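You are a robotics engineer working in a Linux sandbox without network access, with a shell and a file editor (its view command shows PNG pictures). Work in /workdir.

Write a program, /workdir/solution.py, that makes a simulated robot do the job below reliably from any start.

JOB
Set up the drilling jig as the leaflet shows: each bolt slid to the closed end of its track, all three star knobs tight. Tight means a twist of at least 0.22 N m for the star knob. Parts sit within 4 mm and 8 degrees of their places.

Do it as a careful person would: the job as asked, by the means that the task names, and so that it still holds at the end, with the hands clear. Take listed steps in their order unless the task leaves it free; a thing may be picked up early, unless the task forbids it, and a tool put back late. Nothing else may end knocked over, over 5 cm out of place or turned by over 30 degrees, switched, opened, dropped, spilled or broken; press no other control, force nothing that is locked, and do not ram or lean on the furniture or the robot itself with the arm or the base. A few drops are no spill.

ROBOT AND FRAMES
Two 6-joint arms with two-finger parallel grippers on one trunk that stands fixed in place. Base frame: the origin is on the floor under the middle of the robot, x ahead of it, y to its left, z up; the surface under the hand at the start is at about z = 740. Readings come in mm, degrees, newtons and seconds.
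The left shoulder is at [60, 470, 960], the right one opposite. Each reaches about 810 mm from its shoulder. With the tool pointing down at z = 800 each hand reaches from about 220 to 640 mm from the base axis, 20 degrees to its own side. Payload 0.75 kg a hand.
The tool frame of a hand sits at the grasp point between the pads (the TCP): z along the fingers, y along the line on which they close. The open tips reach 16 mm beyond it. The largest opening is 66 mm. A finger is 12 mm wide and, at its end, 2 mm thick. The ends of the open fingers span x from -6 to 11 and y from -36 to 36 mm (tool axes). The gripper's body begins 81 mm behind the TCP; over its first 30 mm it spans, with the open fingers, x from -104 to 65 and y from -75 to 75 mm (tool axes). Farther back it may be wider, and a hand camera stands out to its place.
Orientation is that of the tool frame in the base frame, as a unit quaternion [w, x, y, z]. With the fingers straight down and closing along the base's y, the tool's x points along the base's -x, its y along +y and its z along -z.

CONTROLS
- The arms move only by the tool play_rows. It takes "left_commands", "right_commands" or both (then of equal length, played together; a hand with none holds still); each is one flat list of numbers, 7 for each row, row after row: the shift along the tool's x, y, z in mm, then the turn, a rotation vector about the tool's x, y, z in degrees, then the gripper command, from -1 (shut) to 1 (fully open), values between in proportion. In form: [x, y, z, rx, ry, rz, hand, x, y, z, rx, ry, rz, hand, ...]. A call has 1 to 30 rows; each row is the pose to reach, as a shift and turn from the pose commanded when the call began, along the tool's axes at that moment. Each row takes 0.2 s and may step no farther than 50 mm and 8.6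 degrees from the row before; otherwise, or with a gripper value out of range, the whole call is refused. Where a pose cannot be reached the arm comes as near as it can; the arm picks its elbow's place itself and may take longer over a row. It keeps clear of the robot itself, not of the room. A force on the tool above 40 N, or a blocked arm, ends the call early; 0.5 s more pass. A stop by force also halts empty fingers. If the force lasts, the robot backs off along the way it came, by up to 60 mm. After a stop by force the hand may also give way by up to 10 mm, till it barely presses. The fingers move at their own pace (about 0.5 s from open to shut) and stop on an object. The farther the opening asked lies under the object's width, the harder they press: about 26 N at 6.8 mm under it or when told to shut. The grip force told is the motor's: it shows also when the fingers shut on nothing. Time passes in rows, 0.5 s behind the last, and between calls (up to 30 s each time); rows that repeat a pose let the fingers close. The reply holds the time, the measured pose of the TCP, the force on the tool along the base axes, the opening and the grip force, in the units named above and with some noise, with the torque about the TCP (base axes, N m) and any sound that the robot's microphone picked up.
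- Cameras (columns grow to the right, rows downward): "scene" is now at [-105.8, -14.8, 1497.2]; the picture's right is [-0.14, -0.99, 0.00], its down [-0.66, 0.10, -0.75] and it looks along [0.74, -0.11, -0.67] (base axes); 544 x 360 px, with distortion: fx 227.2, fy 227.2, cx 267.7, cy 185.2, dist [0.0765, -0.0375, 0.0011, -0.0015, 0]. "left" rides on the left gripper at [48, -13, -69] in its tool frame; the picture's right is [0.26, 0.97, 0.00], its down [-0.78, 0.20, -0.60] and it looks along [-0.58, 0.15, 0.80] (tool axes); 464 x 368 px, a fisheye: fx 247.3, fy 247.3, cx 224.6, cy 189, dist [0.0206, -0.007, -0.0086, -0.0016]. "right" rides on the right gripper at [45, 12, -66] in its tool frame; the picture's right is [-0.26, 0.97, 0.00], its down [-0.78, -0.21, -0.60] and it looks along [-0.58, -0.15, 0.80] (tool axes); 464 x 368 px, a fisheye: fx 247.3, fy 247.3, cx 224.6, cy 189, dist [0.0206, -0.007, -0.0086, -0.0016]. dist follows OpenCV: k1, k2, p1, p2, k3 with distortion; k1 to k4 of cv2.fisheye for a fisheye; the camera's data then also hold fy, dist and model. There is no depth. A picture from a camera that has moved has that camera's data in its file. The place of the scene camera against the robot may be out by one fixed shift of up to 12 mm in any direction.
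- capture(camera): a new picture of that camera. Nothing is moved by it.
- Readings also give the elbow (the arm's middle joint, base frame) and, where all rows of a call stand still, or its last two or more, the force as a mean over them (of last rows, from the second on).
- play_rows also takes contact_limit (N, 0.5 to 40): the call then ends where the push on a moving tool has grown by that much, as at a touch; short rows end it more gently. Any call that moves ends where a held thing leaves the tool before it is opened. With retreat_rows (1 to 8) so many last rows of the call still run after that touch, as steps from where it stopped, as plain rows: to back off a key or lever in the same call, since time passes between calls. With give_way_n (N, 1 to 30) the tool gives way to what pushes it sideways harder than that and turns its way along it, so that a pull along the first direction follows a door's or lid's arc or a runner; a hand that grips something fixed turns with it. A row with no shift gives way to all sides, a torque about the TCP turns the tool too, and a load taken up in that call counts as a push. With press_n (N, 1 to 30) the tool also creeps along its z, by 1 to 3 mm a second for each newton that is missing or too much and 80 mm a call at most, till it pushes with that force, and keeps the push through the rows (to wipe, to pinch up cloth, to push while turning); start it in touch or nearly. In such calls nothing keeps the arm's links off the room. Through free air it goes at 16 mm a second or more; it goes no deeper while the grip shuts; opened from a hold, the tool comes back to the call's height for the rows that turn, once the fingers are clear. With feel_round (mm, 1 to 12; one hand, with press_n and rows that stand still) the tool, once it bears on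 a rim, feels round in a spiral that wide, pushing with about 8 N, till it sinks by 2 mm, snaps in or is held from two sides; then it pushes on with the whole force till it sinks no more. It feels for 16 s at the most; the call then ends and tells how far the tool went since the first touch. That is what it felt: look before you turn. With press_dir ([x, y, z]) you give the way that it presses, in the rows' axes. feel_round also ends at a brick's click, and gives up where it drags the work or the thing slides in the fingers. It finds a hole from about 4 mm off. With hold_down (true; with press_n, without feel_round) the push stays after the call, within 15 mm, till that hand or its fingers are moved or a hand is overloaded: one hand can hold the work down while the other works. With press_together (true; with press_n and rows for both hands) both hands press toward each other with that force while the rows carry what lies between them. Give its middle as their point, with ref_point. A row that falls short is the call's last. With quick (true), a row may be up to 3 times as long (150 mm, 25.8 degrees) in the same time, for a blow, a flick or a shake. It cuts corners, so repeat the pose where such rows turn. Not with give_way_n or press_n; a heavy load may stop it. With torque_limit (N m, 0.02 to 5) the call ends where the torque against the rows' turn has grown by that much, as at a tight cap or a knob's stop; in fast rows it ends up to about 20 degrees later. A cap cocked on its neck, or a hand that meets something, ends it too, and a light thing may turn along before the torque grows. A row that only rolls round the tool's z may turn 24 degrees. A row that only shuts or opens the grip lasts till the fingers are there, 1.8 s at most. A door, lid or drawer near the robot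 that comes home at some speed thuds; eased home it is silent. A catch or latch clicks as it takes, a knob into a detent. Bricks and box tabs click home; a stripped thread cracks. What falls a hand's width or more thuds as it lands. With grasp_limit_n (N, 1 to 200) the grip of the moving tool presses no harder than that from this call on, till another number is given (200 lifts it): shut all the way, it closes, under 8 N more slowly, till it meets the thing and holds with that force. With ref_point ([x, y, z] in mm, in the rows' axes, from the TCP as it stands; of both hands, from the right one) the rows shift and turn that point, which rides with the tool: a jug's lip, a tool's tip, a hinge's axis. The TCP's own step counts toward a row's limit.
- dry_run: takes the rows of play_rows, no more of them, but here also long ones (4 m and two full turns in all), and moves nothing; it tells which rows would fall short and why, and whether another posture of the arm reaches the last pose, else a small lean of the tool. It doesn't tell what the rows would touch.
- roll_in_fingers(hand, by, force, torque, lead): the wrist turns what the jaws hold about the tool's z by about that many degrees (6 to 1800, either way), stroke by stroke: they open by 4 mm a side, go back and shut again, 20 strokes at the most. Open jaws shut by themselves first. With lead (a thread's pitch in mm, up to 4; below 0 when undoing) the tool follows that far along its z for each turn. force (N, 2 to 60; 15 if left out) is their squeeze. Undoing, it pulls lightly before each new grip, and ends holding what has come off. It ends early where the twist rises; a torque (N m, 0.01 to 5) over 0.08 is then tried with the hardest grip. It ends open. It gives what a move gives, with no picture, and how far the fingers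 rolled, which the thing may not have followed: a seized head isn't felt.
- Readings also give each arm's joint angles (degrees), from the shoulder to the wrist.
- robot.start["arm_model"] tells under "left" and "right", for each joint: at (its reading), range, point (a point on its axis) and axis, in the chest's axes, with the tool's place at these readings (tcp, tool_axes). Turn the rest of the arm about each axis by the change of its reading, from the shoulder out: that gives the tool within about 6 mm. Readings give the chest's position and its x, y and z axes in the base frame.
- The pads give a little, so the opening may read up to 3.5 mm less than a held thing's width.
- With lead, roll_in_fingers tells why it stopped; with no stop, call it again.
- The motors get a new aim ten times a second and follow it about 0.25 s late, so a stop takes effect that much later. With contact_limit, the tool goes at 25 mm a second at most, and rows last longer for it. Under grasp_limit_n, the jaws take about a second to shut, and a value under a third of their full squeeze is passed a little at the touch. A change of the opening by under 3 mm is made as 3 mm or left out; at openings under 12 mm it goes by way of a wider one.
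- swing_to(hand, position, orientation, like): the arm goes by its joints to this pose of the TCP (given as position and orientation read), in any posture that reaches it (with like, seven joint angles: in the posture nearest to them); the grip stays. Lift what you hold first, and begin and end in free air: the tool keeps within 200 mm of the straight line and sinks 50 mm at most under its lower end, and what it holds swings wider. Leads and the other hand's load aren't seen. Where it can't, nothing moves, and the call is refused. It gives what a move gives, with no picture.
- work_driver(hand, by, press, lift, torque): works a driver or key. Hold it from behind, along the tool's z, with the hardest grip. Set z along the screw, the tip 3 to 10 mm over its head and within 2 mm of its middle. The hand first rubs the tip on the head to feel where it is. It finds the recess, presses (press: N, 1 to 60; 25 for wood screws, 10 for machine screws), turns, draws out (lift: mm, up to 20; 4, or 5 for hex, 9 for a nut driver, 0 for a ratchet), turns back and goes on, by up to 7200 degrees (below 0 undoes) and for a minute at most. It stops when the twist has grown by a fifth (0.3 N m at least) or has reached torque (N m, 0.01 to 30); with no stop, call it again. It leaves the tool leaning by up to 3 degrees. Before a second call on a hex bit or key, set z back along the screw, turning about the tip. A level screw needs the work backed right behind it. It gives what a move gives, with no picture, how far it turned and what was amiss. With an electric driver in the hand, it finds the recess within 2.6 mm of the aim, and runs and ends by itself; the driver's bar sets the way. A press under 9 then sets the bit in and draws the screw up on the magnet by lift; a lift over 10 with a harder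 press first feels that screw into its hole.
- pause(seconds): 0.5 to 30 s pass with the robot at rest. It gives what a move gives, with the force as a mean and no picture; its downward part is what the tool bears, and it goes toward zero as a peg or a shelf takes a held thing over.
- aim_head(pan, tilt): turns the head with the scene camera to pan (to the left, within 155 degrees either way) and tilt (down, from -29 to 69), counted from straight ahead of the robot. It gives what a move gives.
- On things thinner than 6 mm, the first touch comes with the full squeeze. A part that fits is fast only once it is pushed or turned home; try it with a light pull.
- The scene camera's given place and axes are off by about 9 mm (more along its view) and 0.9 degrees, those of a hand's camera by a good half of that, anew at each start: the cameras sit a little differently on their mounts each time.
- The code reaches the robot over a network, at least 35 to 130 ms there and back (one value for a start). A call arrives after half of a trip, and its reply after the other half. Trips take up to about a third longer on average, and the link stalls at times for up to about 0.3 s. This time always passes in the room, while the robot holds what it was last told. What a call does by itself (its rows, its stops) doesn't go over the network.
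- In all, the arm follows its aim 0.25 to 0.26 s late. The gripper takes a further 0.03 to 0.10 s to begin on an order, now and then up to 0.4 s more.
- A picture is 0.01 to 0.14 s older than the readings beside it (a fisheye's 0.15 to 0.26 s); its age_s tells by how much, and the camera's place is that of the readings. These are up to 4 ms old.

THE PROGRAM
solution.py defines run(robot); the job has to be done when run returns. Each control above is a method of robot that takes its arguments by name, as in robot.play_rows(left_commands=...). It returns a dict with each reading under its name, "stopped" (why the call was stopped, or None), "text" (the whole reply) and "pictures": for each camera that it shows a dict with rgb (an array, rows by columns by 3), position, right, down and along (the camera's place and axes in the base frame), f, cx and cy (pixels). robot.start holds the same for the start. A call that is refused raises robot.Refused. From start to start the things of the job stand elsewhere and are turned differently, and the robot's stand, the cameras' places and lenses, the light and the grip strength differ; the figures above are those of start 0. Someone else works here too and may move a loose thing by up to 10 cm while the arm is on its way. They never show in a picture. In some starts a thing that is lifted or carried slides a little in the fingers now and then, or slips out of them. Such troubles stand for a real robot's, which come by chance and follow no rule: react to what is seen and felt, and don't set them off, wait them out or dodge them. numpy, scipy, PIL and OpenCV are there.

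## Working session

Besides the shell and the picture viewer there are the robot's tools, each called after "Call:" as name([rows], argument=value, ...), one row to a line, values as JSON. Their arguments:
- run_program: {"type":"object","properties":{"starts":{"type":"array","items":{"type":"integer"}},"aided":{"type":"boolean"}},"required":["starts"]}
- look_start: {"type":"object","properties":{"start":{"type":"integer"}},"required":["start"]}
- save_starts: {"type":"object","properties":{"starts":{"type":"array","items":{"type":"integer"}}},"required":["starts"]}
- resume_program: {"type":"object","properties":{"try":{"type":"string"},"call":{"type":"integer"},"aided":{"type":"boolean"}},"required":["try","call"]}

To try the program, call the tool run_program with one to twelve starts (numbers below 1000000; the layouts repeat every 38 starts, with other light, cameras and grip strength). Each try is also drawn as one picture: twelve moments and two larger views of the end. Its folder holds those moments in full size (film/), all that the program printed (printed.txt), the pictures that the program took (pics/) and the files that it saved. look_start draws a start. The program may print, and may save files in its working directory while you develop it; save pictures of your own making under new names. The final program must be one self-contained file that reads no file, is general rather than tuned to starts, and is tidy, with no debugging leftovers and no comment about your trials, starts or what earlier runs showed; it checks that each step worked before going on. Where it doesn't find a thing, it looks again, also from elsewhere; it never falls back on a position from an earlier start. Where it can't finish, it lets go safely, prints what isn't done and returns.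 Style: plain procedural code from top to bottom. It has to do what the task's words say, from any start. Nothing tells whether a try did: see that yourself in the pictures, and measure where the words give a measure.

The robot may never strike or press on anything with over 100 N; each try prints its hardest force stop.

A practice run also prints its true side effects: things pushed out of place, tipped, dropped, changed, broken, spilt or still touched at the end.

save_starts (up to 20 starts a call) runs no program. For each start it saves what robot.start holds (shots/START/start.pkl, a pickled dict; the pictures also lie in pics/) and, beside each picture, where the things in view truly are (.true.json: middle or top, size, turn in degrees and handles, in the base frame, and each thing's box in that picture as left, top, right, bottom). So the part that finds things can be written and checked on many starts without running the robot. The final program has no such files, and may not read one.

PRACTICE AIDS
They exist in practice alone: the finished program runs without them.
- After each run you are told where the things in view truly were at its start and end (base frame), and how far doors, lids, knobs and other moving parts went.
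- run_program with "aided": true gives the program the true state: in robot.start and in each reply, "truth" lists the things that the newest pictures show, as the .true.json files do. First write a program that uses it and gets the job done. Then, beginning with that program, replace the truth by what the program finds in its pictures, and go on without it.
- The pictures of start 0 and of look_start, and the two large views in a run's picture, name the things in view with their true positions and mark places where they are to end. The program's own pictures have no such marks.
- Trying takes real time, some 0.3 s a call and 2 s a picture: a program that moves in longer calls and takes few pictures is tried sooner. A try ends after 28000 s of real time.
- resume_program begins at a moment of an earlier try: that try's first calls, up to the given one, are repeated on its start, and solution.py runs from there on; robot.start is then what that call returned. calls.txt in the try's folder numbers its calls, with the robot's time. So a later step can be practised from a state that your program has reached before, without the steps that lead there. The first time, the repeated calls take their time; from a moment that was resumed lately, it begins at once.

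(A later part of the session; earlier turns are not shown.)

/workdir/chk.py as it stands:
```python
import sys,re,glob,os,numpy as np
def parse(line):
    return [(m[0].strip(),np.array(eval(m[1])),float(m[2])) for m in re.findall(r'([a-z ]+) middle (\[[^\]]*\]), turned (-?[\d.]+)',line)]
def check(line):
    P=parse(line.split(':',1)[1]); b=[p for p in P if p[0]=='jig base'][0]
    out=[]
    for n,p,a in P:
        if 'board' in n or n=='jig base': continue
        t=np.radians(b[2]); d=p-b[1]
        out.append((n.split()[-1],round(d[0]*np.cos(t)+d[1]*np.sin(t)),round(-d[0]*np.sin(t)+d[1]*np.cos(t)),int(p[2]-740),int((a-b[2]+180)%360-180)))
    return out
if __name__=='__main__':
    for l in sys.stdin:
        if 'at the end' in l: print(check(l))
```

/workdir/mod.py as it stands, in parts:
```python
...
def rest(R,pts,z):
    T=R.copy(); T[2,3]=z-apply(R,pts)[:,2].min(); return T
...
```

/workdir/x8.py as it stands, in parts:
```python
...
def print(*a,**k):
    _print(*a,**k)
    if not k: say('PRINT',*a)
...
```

View /workdir/runs/045_start1008/film.png

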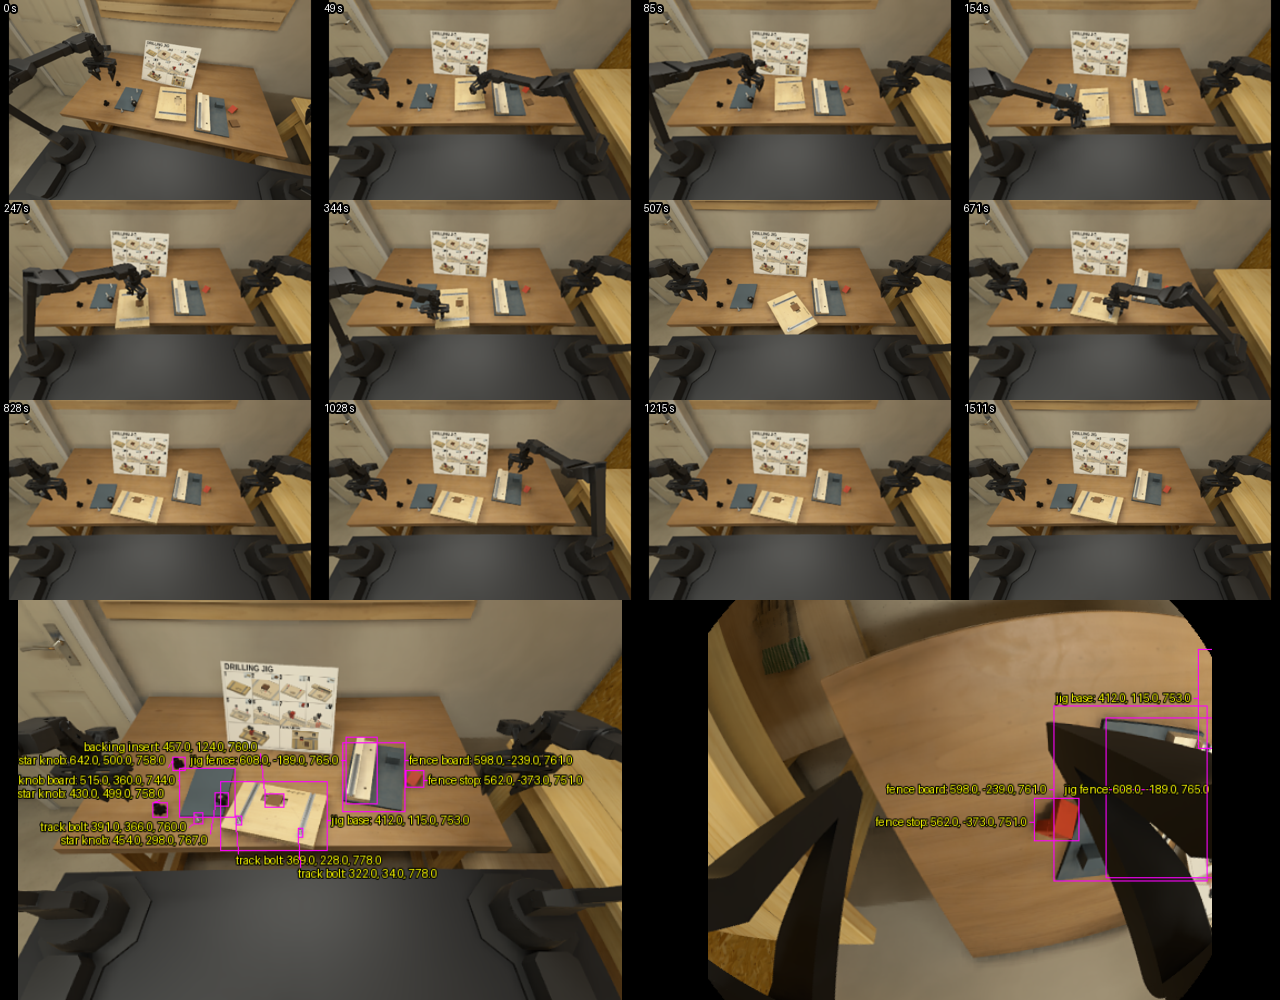

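```bash
cd /workdir && cat > tmp/e045.txt <<'EOF'
1000 at the end: jig base middle [403.0, -79.0, 753.0], turned -68.0 degrees; backing insert middle [371.0, -113.0, 760.0], turned -158.0 degrees; jig fence middle [446.0, -60.0, 782.0], turned -69.0 degrees; fence stop middle [402.0, -36.0, 792.0], turned -70.0 degrees; track bolt middle [408.0, -33.0, 811.0], turned -165.0 degrees; star knob middle [408.0, -33.0, 834.0], turned 11.0 degrees; star knob middle [428.0, 40.0, 802.0], turned 131.0 degrees; star knob middle [503.0, -146.0, 802.0], turned 139.0 degrees
1001 at the end: jig base middle [363.0, -19.0, 753.0], turned 84.0 degrees; backing insert middle [406.0, -3.0, 761.0], turned 84.0 degrees; jig fence middle [315.0, -14.0, 781.0], turned 84.0 degrees; fence stop middle [343.0, -57.0, 792.0], turned 83.0 degrees; track bolt middle [336.0, -56.0, 810.0], turned 166.0 degrees; star knob middle [335.0, -57.0, 834.0], turned 75.0 degrees; star knob middle [304.0, 87.0, 802.0], turned -13.0 degrees; star knob middle [285.0, -112.0, 801.0], turned -69.0 degrees
1002 at the end: jig base middle [346.0, -26.0, 752.0], turned 85.0 degrees; backing insert middle [390.0, -10.0, 760.0], turned -5.0 degrees; jig fence middle [298.0, -21.0, 780.0], turned 84.0 degrees; fence stop middle [327.0, -63.0, 791.0], turned 85.0 degrees; star knob middle [288.0, 80.0, 800.0], turned -124.0 degrees; star knob middle [269.0, -119.0, 800.0], turned 106.0 degrees; star knob middle [319.0, -63.0, 833.0], turned -66.0 degrees
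1003 at the end: jig base middle [398.0, 122.0, 753.0], turned -139.0 degrees; backing insert middle [356.0, 141.0, 760.0], turned -139.0 degrees; jig fence middle [429.0, 85.0, 782.0], turned -140.0 degrees; fence stop middle [439.0, 135.0, 792.0], turned -140.0 degrees; star knob middle [443.0, 130.0, 834.0], turned -150.0 degrees; star knob middle [518.0, 136.0, 802.0], turned 123.0 degrees; star knob middle [367.0, 5.0, 802.0], turned 120.0 degrees
1004 at the end: jig base middle [387.0, 18.0, 753.0], turned -80.0 degrees; backing insert middle [349.0, -9.0, 760.0], turned 10.0 degrees; jig fence middle [434.0, 26.0, 782.0], turned -81.0 degrees; fence stop middle [396.0, 60.0, 792.0], turned -81.0 degrees; star knob middle [403.0, 61.0, 834.0], turned -114.0 degrees; star knob middle [437.0, 128.0, 802.0], turned -116.0 degrees; star knob middle [470.0, -69.0, 802.0], turned 121.0 degrees
1005 at the end: jig base middle [397.0, 57.0, 753.0], turned -116.0 degrees; backing insert middle [351.0, 57.0, 760.0], turned -116.0 degrees; jig fence middle [441.0, 36.0, 782.0], turned -117.0 degrees; fence stop middle [430.0, 86.0, 792.0], turned -118.0 degrees; star knob middle [503.0, 116.0, 802.0], turned -34.0 degrees; star knob middle [414.0, -63.0, 802.0], turned 81.0 degrees; star knob middle [436.0, 83.0, 834.0], turned -39.0 degrees
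1006 at the end: jig base middle [377.0, 25.0, 753.0], turned 85.0 degrees; backing insert middle [421.0, 42.0, 761.0], turned 175.0 degrees; jig fence middle [328.0, 29.0, 781.0], turned 84.0 degrees; fence stop middle [356.0, -14.0, 792.0], turned 84.0 degrees; star knob middle [349.0, -14.0, 834.0], turned 106.0 degrees; star knob middle [299.0, -68.0, 801.0], turned 110.0 degrees; star knob middle [317.0, 131.0, 802.0], turned 45.0 degrees
1007 at the end: jig base middle [384.0, 78.0, 753.0], turned 80.0 degrees; backing insert middle [429.0, 90.0, 761.0], turned -100.0 degrees; jig fence middle [337.0, 86.0, 781.0], turned 79.0 degrees; fence stop middle [360.0, 41.0, 792.0], turned 79.0 degrees; star knob middle [299.0, -8.0, 801.0], turned 110.0 degrees; star knob middle [353.0, 42.0, 834.0], turned 101.0 degrees; star knob middle [335.0, 188.0, 803.0], turned 46.0 degrees
1009 at the end: jig base middle [392.0, 80.0, 753.0], turned 81.0 degrees; backing insert middle [436.0, 93.0, 760.0], turned -9.0 degrees; jig fence middle [345.0, 88.0, 782.0], turned 81.0 degrees; fence stop middle [370.0, 43.0, 792.0], turned 81.0 degrees; star knob middle [308.0, -8.0, 802.0], turned -68.0 degrees; star knob middle [341.0, 190.0, 802.0], turned -20.0 degrees; star knob middle [363.0, 44.0, 834.0], turned -17.0 degrees
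1010 at the end: jig base middle [405.0, 102.0, 753.0], turned -119.0 degrees; backing insert middle [359.0, 104.0, 760.0], turned 151.0 degrees; jig fence middle [448.0, 79.0, 782.0], turned -119.0 degrees; fence stop middle [439.0, 130.0, 792.0], turned -119.0 degrees; star knob middle [513.0, 157.0, 802.0], turned 26.0 degrees; star knob middle [417.0, -19.0, 802.0], turned 74.0 degrees; star knob middle [445.0, 126.0, 834.0], turned -144.0 degrees
1011 at the end: jig base middle [429.0, -23.0, 753.0], turned 92.0 degrees; backing insert middle [470.0, -2.0, 760.0], turned -178.0 degrees; jig fence middle [381.0, -24.0, 782.0], turned 91.0 degrees; fence stop middle [415.0, -63.0, 792.0], turned 93.0 degrees; track bolt middle [408.0, -63.0, 811.0], turned 175.0 degrees; star knob middle [358.0, 74.0, 802.0], turned 11.0 degrees; star knob middle [364.0, -126.0, 802.0], turned 113.0 degrees; star knob middle [408.0, -63.0, 834.0], turned 112.0 degrees
EOF
python chk.py < tmp/e045.txt; ls runs/045_start1008/pics | wc -l; ls runs/045_start1008/film; awk '$2>480 && $2<720' runs/045_start1008/calls.txt | grep -v play_rows | head -60; ls runs/045_start1008/pics | head -5; cat v.py; cat off.py
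```

```text
[('insert', 20, -42, 20, -90), ('fence', -2, 47, 42, -1), ('stop', -40, 15, 52, -2), ('bolt', -41, 22, 71, -97), ('knob', -41, 22, 94, 79), ('knob', -101, 68, 62, -161), ('knob', 100, 68, 62, -153)]
[('insert', 20, -41, 21, 0), ('fence', 0, 48, 41, 0), ('stop', -40, 16, 52, -1), ('bolt', -40, 23, 70, 82), ('knob', -41, 24, 94, -9), ('knob', 99, 70, 62, -97), ('knob', -101, 68, 61, -153)]
[('insert', 20, -42, 20, -90), ('fence', 1, 48, 40, -1), ('stop', -39, 16, 51, 0), ('knob', 101, 67, 60, 151), ('knob', -99, 69, 60, 21), ('knob', -39, 24, 93, -151)]
[('insert', 19, -42, 20, 0), ('fence', 1, 48, 42, -1), ('stop', -39, 17, 52, -1), ('knob', -39, 23, 94, -11), ('knob', -100, 68, 62, -98), ('knob', 100, 68, 62, -101)]
[('insert', 20, -42, 20, 90), ('fence', 0, 48, 42, -1), ('stop', -40, 16, 52, -1), ('knob', -40, 23, 94, -34), ('knob', -100, 68, 62, -36), ('knob', 100, 67, 62, -159)]
[('insert', 20, -41, 20, 0), ('fence', 0, 49, 42, -1), ('stop', -41, 17, 52, -2), ('knob', -99, 69, 62, 82), ('knob', 100, 68, 62, -163), ('knob', -40, 24, 94, 77)]
[('insert', 21, -42, 21, 90), ('fence', 0, 49, 41, -1), ('stop', -41, 18, 52, -1), ('knob', -41, 24, 94, 21), ('knob', -99, 70, 61, 25), ('knob', 100, 69, 62, -40)]
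[('insert', 20, -42, 21, -180), ('fence', 0, 48, 41, -1), ('stop', -41, 17, 52, -1), ('knob', -99, 69, 61, 30), ('knob', -41, 24, 94, 21), ('knob', 100, 67, 63, -34)]
[('insert', 20, -41, 20, -90), ('fence', 1, 48, 42, 0), ('stop', -40, 16, 52, 0), ('knob', -100, 69, 62, -149), ('knob', 101, 68, 62, -101), ('knob', -40, 23, 94, -98)]
[('insert', 21, -41, 20, -90), ('fence', -1, 49, 42, 0), ('stop', -41, 16, 52, 0), ('knob', -100, 68, 62, 145), ('knob', 100, 69, 62, -167), ('knob', -40, 23, 94, -25)]
[('insert', 20, -42, 20, 90), ('fence', 1, 48, 42, -1), ('stop', -39, 15, 52, 1), ('bolt', -39, 22, 71, 83), ('knob', 99, 68, 62, -81), ('knob', -101, 69, 62, 21), ('knob', -39, 22, 94, 20)]
396
00_0s.png
01_49s.png
02_85s.png
03_154s.png
04_247s.png
05_344s.png
06_507s.png
07_671s.png
08_828s.png
09_1028s.png
10_1215s.png
11_1511s.png
291 502.5 s capture
293 507.4 s capture
295 512.5 s capture
298 525.0 s capture
312 549.7 s capture
314 554.6 s capture
317 564.5 s capture
325 572.5 s capture
331 578.6 s capture
334 588.3 s capture
336 595.1 s capture
338 600.8 s capture
340 604.4 s capture
342 608.1 s capture
344 610.5 s capture
346 613.1 s capture
348 615.4 s capture
350 626.0 s capture
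353 635.8 s capture
357 643.6 s capture
360 654.6 s capture
374 676.6 s capture
376 682.8 s capture
379 694.6 s capture
383 703.2 s capture
386 711.2 s capture
388 713.6 s capture
390 716.0 s capture
392 718.6 s capture
000_left.json
000_left.png
000_right.json
000_right.png
000_scene.json
from off import *
# v.py run n,n,n [scale half] : crops round the tool tip with fits
run=sys.argv[1]; ns=[int(x) for x in sys.argv[2].split(',')]
scale=float(sys.argv[3]) if len(sys.argv)>3 else 1; half=int(sys.argv[4]) if len(sys.argv)>4 else 0
nofit=len(sys.argv)>5 and sys.argv[5]=='n'; cols=int(sys.argv[6]) if len(sys.argv)>6 else 3
V={v['n']:v for v in views(run)}; F=records(f'runs/{run}/fits.pkl'); ims=[]
for n in ns:
    v=ready(V[n]); m=[] if nofit else [(BASE if k=='base' else KINDS[k],T) for a,k,T in F if a==n]
    ims.append(draw(v,m,scale,spot(v['tool'],0,0,30) if half else None,half))
save('tmp/a.png',tile(ims,min(cols,len(ims))))
from lib import *
import lib; lib.say=lib.overlay=lambda *a:None
import pickle,sys,time,glob,json
np.set_printoptions(precision=1,suppress=True,linewidth=200)
def records(path):
    out=[]
    with open(path,'rb') as f:
        while True:
            try: out.append(pickle.load(f))
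            except Exception: return out
def views(run): return records('/workdir/runs/%s/views.pkl'%run)
def ready(v):
    w=dict(v); w.update(develop(v,v['eye']))
    if v.get('mount') is not None: mask_fingers(w,v['mount'],v['width'])
    return w
def save(n,im): cv2.imwrite(n,np.ascontiguousarray(im[...,::-1]))
def draw(v,mts=(),scale=1.,around=None,half=60,mask=False):
    im=v['rgb'].copy()
    if mask: im[v['free']<.5]=im[v['free']<.5]//2+np.uint8([0,0,100])
    im=cv2.resize(im,None,fx=scale,fy=scale,interpolation=cv2.INTER_CUBIC)
    for m,T in mts:
        at=showing(v,m,T)[0]
        for u in pixels(v,apply(T,at)) if len(at) else []:
            x,y=np.round((u+.5)*scale-.5).astype(int)
            if 0<=x<im.shape[1]-1 and 0<=y<im.shape[0]-1: im[y:y+1+(scale>2),x:x+1+(scale>2)]=(0,255,0) if scale>1.2 else (255,0,255)
    if around is not None:
        u=(pixels(v,np.array([around],float))[0]*scale).astype(int); h=int(half*scale)
        im=cv2.getRectSubPix(im,(2*h,2*h),(float(u[0]),float(u[1])))
    im=np.ascontiguousarray(im[::-1,::-1] if v['model']=='fisheye' else im)
    cv2.putText(im,str(v.get('n','')),(2,12),0,.45,(0,255,0))
    return im
def tile(ims,cols):
    h=max(i.shape[0] for i in ims); w=max(i.shape[1] for i in ims)
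    W=np.zeros((h*((len(ims)+cols-1)//cols),w*cols,3),np.uint8)
    for k,i in enumerate(ims): W[k//cols*h:k//cols*h+i.shape[0],k%cols*w:k%cols*w+i.shape[1]]=i
    return W
def rectify(v,o,eu,ev,ur,vr,res,step=0):
    U,V=np.meshgrid(np.arange(ur[0],ur[1],res),np.arange(vr[1],vr[0],-res))
    uv=pixels(v,np.array(o)+U[...,None]*np.array(eu)+V[...,None]*np.array(ev)).astype(np.float32)
    im=cv2.remap(v['rgb'],uv,None,cv2.INTER_CUBIC); g=im.copy()
    if step:
        for u in np.arange(np.ceil(ur[0]/step)*step,ur[1],step):
            x=int(round((u-ur[0])/res)); cv2.line(g,(x,0),(x,im.shape[0]),(0,0,255),1); cv2.putText(im,'%g'%u,(x+2,10),0,.35,(0,255,0))
        for w in np.arange(np.ceil(vr[0]/step)*step,vr[1],step):
            y=int(round((vr[1]-w)/res)); cv2.line(g,(0,y),(im.shape[1],y),(0,0,255),1); cv2.putText(im,'%g'%w,(0,y-2),0,.35,(0,255,0))
    return cv2.addWeighted(g,.25,im,.75,0)
def truth(s):
    seen={}
    for c in ('scene','left','right'):
        for t in json.load(open(f'/workdir/shots/{s%38}/pics/000_{c}.true.json'))['things']: seen[(t['name'],tuple(t['centre']))]=t
    return list(seen.values())
```

```bash
cd /workdir && cat > pv.py <<'EOF'
# pv.py run first last [step cols scale] : the program's own pictures
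import sys,glob,cv2,numpy as np,os
run=sys.argv[1]; files=sorted(glob.glob(f'runs/{run}/pics/*.png'))
if ',' in sys.argv[2]:
    ns=[int(x) for x in sys.argv[2].split(',') if x]; rest=sys.argv[3:]
    files=[f for f in files if int(os.path.basename(f).split('_')[0]) in ns]
else:
    a,b,step=map(int,sys.argv[2:5]); rest=sys.argv[5:]
    files=[f for f in files if a<=int(os.path.basename(f).split('_')[0])<=b][::step]
cols=int(rest[0]) if rest else 4; sc=float(rest[1]) if len(rest)>1 else .7
ims=[]
for f in files:
    im=cv2.imread(f)
    if 'scene' not in f: im=im[::-1,::-1]
    im=cv2.resize(im,(int(464*sc),int(368*sc)),interpolation=cv2.INTER_AREA).copy(); cv2.putText(im,os.path.basename(f)[:-4],(2,12),0,.45,(0,255,0)); ims.append(im)
while len(ims)%cols: ims.append(ims[0]*0)
cv2.imwrite('tmp/a.png',np.vstack([np.hstack(ims[k:k+cols]) for k in range(0,len(ims),cols)]))
print(len(files))
EOF
ls runs/045_start1008/pics | grep png | tr '\n' ' ' | cut -c1-2500; cat runs/045_start1008/pics/000_left.json
```

```text
000_left.png 000_right.png 000_scene.png 002_left.png 005_right.png 007_scene.png 010_left.png 013_left.png 017_left.png 021_left.png 026_right.png 029_right.png 033_right.png 037_right.png 040_scene.png 042_left.png 045_left.png 047_left.png 050_left.png 052_left.png 055_left.png 059_right.png 062_right.png 064_right.png 066_right.png 069_right.png 071_right.png 075_left.png 089_left.png 093_right.png 100_right.png 108_left.png 118_left.png 122_left.png 134_left.png 139_left.png 141_left.png 149_left.png 157_left.png 162_left.png 171_left.png 196_left.png 202_left.png 207_left.png 218_left.png 225_left.png 227_left.png 240_left.png 242_left.png 250_left.png 257_left.png 263_left.png 269_left.png 288_left.png 295_left.png 300_left.png 309_left.png 315_left.png 318_left.png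 332_left.png 334_scene.png 336_left.png 339_right.png 354_right.png 356_right.png 359_left.png 368_left.png 374_left.png 377_right.png 379_right.png 382_right.png 384_right.png 386_right.png 388_right.png 390_right.png 392_right.png 394_right.png 398_left.png 402_left.png 405_right.png 420_right.png 422_right.png 425_left.png 429_left.png 433_right.png 435_right.png 437_right.png 439_right.png 442_left.png 446_left.png 450_left.png 453_right.png 455_right.png 457_right.png 459_right.png 463_left.png 466_left.png 470_left.png 473_right.png 475_right.png 477_right.png 479_right.png 483_left.png 486_left.png 490_left.png 493_right.png 495_right.png 497_right.png 499_right.png 503_left.png 506_left.png 510_left.png 513_right.png 515_right.png 517_right.png 519_right.png 523_left.png 526_left.png 530_left.png 533_right.png 535_right.png 537_right.png 539_right.png 543_left.png 545_left.png 551_left.png 557_left.png 560_left.png 564_left.png 567_right.png 569_right.png 571_right.png 574_right.png 577_left.png 580_left.png 584_left.png 587_right.png 589_right.png 591_right.png 593_right.png 597_left.png 600_left.png 604_left.png 607_right.png 609_right.png 611_right.png 613_right.png 616_left.png 620_left.png 624_left.png 627_right.png 629_right.png 631_right.png 633_right.png 636_left.png 639_left.png 643_left.png 647_right.png 649_right.png 651_right.png 653_right.png 656_left.png 659_left.png 663_left.png 666_right.png 668_right.png 670_right.png 672_right.png 676_left.png 679_left.png 683_left.png 686_right.png 688_right.png 690_right.png 692_right.png 695_left.png 698_left.png 703_left.png 706_right.png 708_right.png 710_right.png 712_right.png 715_left.png 718_left.png 722_left.png 725_ri
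{"position": [336.5, 381.1, 1106.4], "right": [-0.2548, 0.967, 0.009], "down": [0.7864, 0.2016, 0.5839], "along": [0.5627, 0.1559, -0.8118], "f": 247.3, "cx": 224.6, "cy": 189.0, "fy": 247.3, "dist": [0.0206, -0.007, -0.0086, -0.0016], "model": "fisheye", "age_s": 0.23}
```

```bash
cd /workdir && python pv.py 045_start1008 300 405 1 5 0.6
```

```text
25
```

View /workdir/tmp/a.png

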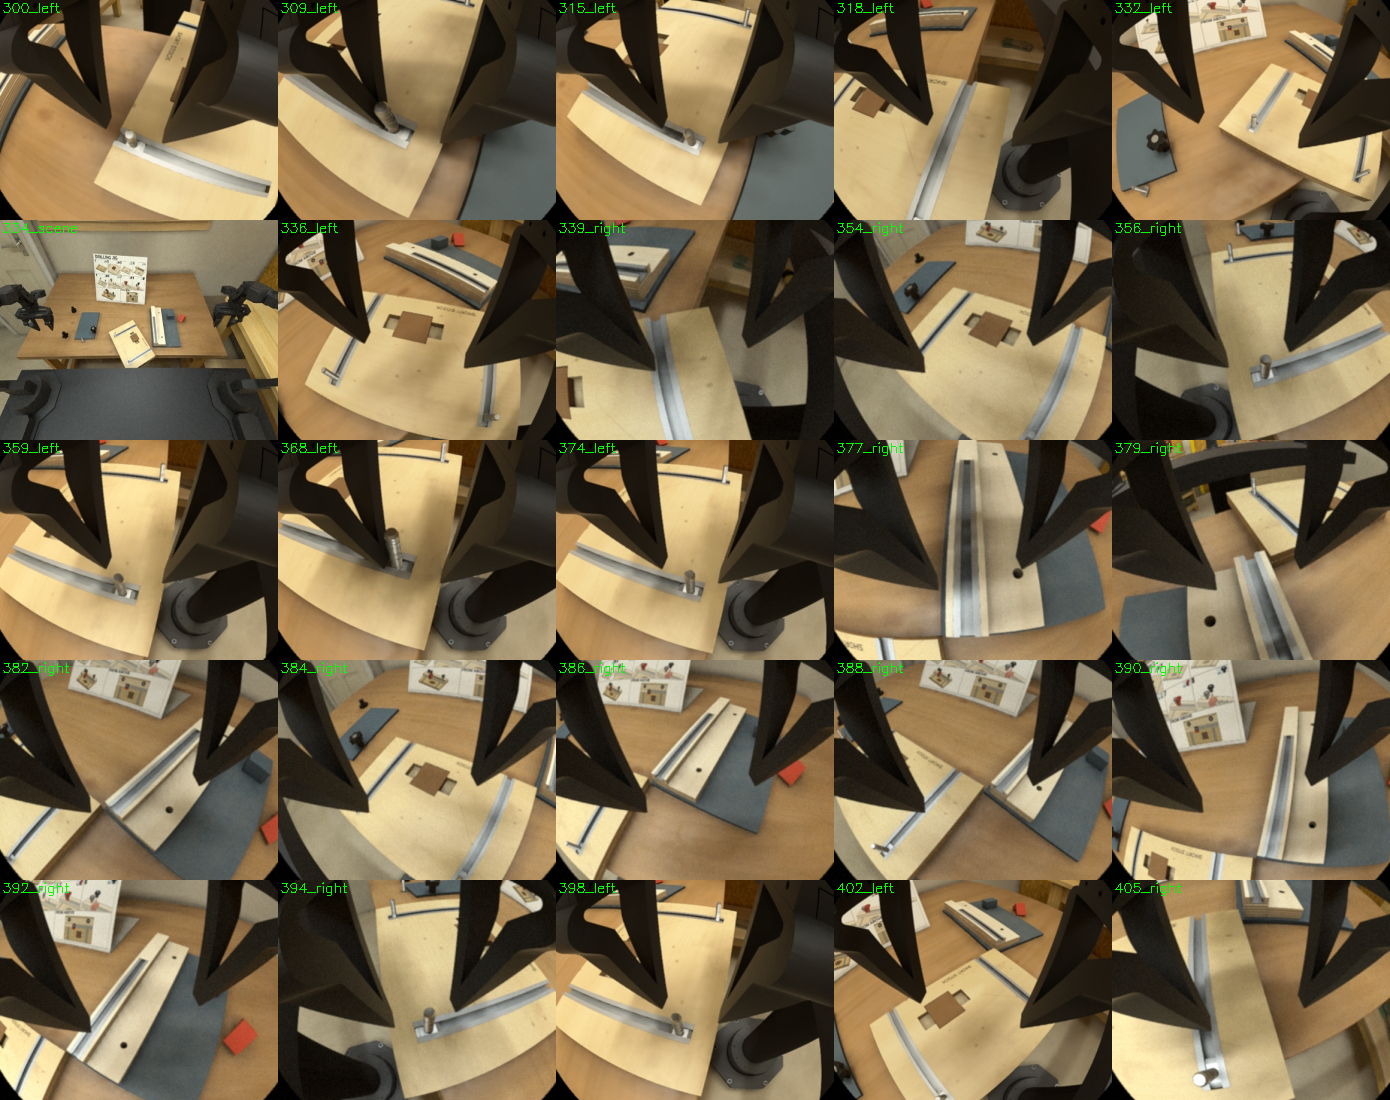

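```bash
cd /workdir && ls runs/045_start1011/pics | grep png | tr '\n' ' ' | sed 's/_left.png/L/g; s/_right.png/R/g; s/_scene.png/S/g' | cut -c1-3000; echo; ls runs/045_start1002/pics | grep png | tr '\n' ' ' | sed 's/_left.png/L/g; s/_right.png/R/g; s/_scene.png/S/g'; grep -v "play_rows$\|capture$" runs/045_start1002/calls.txt | head
```

```text
000L 000R 000S 002L 005R 007S 010L 014L 018L 021L 025R 029R 034R 036R 039S 041L 044L 046L 049L 051L 054L 058R 060R 063R 065R 067R 070R 073R 092R 094R 1000L 1003R 1009R 1017R 102R 1035R 1041R 1046R 1063R 106R 1089R 1115R 1137R 114R 1159R 1187R 1211R 1217R 122L 1236R 1239R 1244R 1246R 124L 1259R 1261R 1267R 1273R 1275R 1287R 1290L 1297L 1303L 1306R 1315R 1320R 1331R 1345L 1347L 1349L 134L 1355L 1360L 1369L 1374L 1376L 1385L 1393L 1400L 1408L 1417L 1425L 1436L 1439L 143L 1441L 1448L 1454R 1462R 1467R 1473R 1478R 148L 1490R 1495R 1497R 1506R 1514R 1522R 1531R 1539R 1547R 154L 1559R 1564L 1571L 1576L 1582L 1590L 1595L 1600L 1616L 1620L 1624L 1633L 1639L 1643R 1649R 1655L 1663L 1669L 1677L 1680L 1692L 1705R 1707R 1712L 1719L 171L 1726R 1736R 1740R 175L 1761R 1770R 1775R 1777R 1780R 1789R 1799R 1806R 1815R 1823R 1832R 183R 1843R 195R 202R 204R 219R 222L 229L 236L 241L 245L 261L 265L 271R 281R 288R 290R 303R 305R 313R 317R 334R 340R 348R 355R 362R 368R 375R 380R 389R 391R 396R 398R 410R 412R 418R 424R 428R 439R 441R 445L 458L 462R 474R 476R 486R 492R 516R 523R 529R 540R 545R 561R 566R 584R 599R 620R 638R 657R 674R 679R 692R 698R 700R 712R 714R 725L 729R 735R 741R 745R 757R 759R 765R 771R 773R 786R 788R 795R 802R 813R 818R 833R 838R 848R 853R 865R 870R 886R 895R 897R 903R 905R 921R 923R 929R 935R 937R 951R 953R 955R 968R 971L 986L 988L 

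000L 000R 000S 002L 005R 007S 010L 013L 016L 020L 024R 027R 031R 034R 036S 038L 041L 043L 046L 048L 051L 055R 058R 060R 062R 065R 067R 071L 089L 093R 102R 107R 117R 125L 128L 136L 143R 150R 159R 164R 172R 190R 195R 200R 208R 215R 218L 226L 234L 239L 247L 261L 265L 269L 279L 285L 288R 296R 300R 312R 327L 329L 332L 338L 342L 351L 357L 359L 368L 377L 385L 394L 401L 410L 420L 423L 426L 433L 439R 448R 452R 460R 465R 467R 477R 486R 494R 503R 512R 521R 531R 535L 549L 553R 566L 568L 576L 582L 589L 597L 602L 607L 627L 632L 636L 645L 651L 654R 662R 666R 679R 692L 694L 696L 704L 710R 718R 722R 729R 735R 737R 746R 755R 764R 773R 782R 791R 801R 5 9.7 s aim_head
```

View /workdir/runs/045_start1011/film.png

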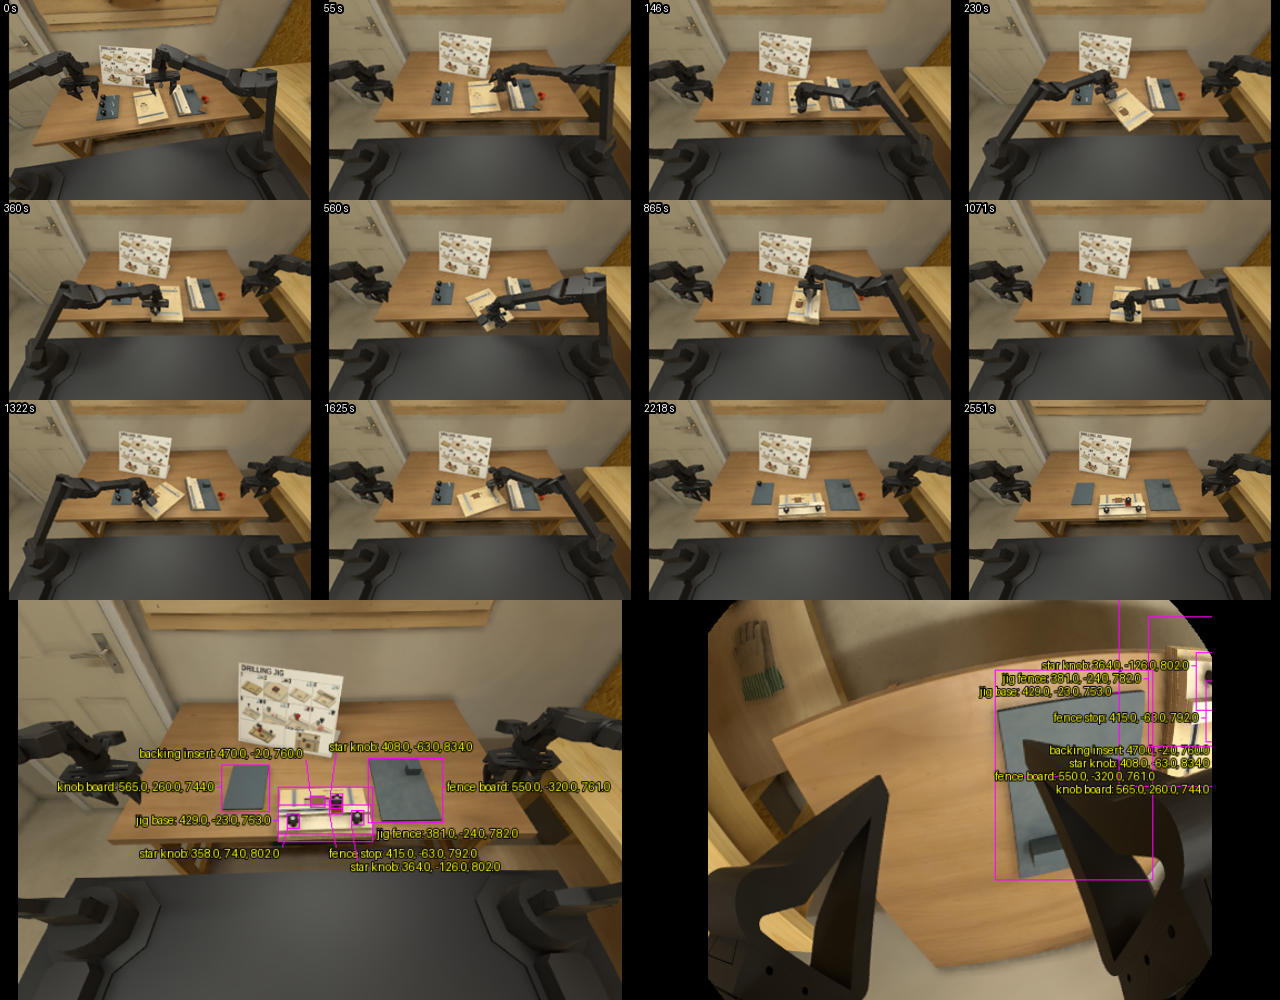

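View /workdir/runs/045_start1002/film.png

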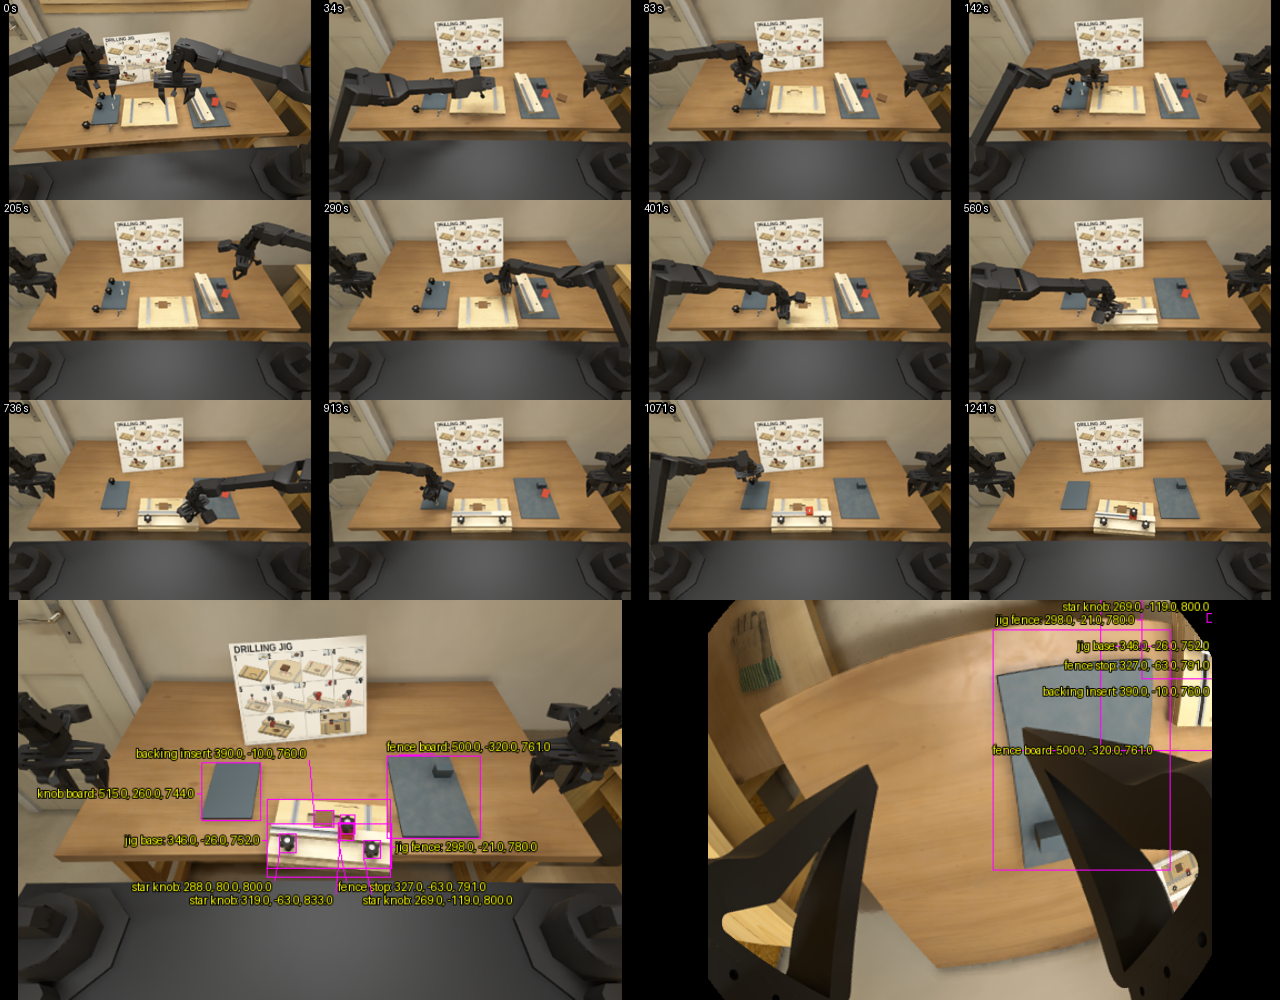

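```bash
cd /workdir && python pv.py 045_start1011 470 745 1 5 0.6
```

```text
28
```

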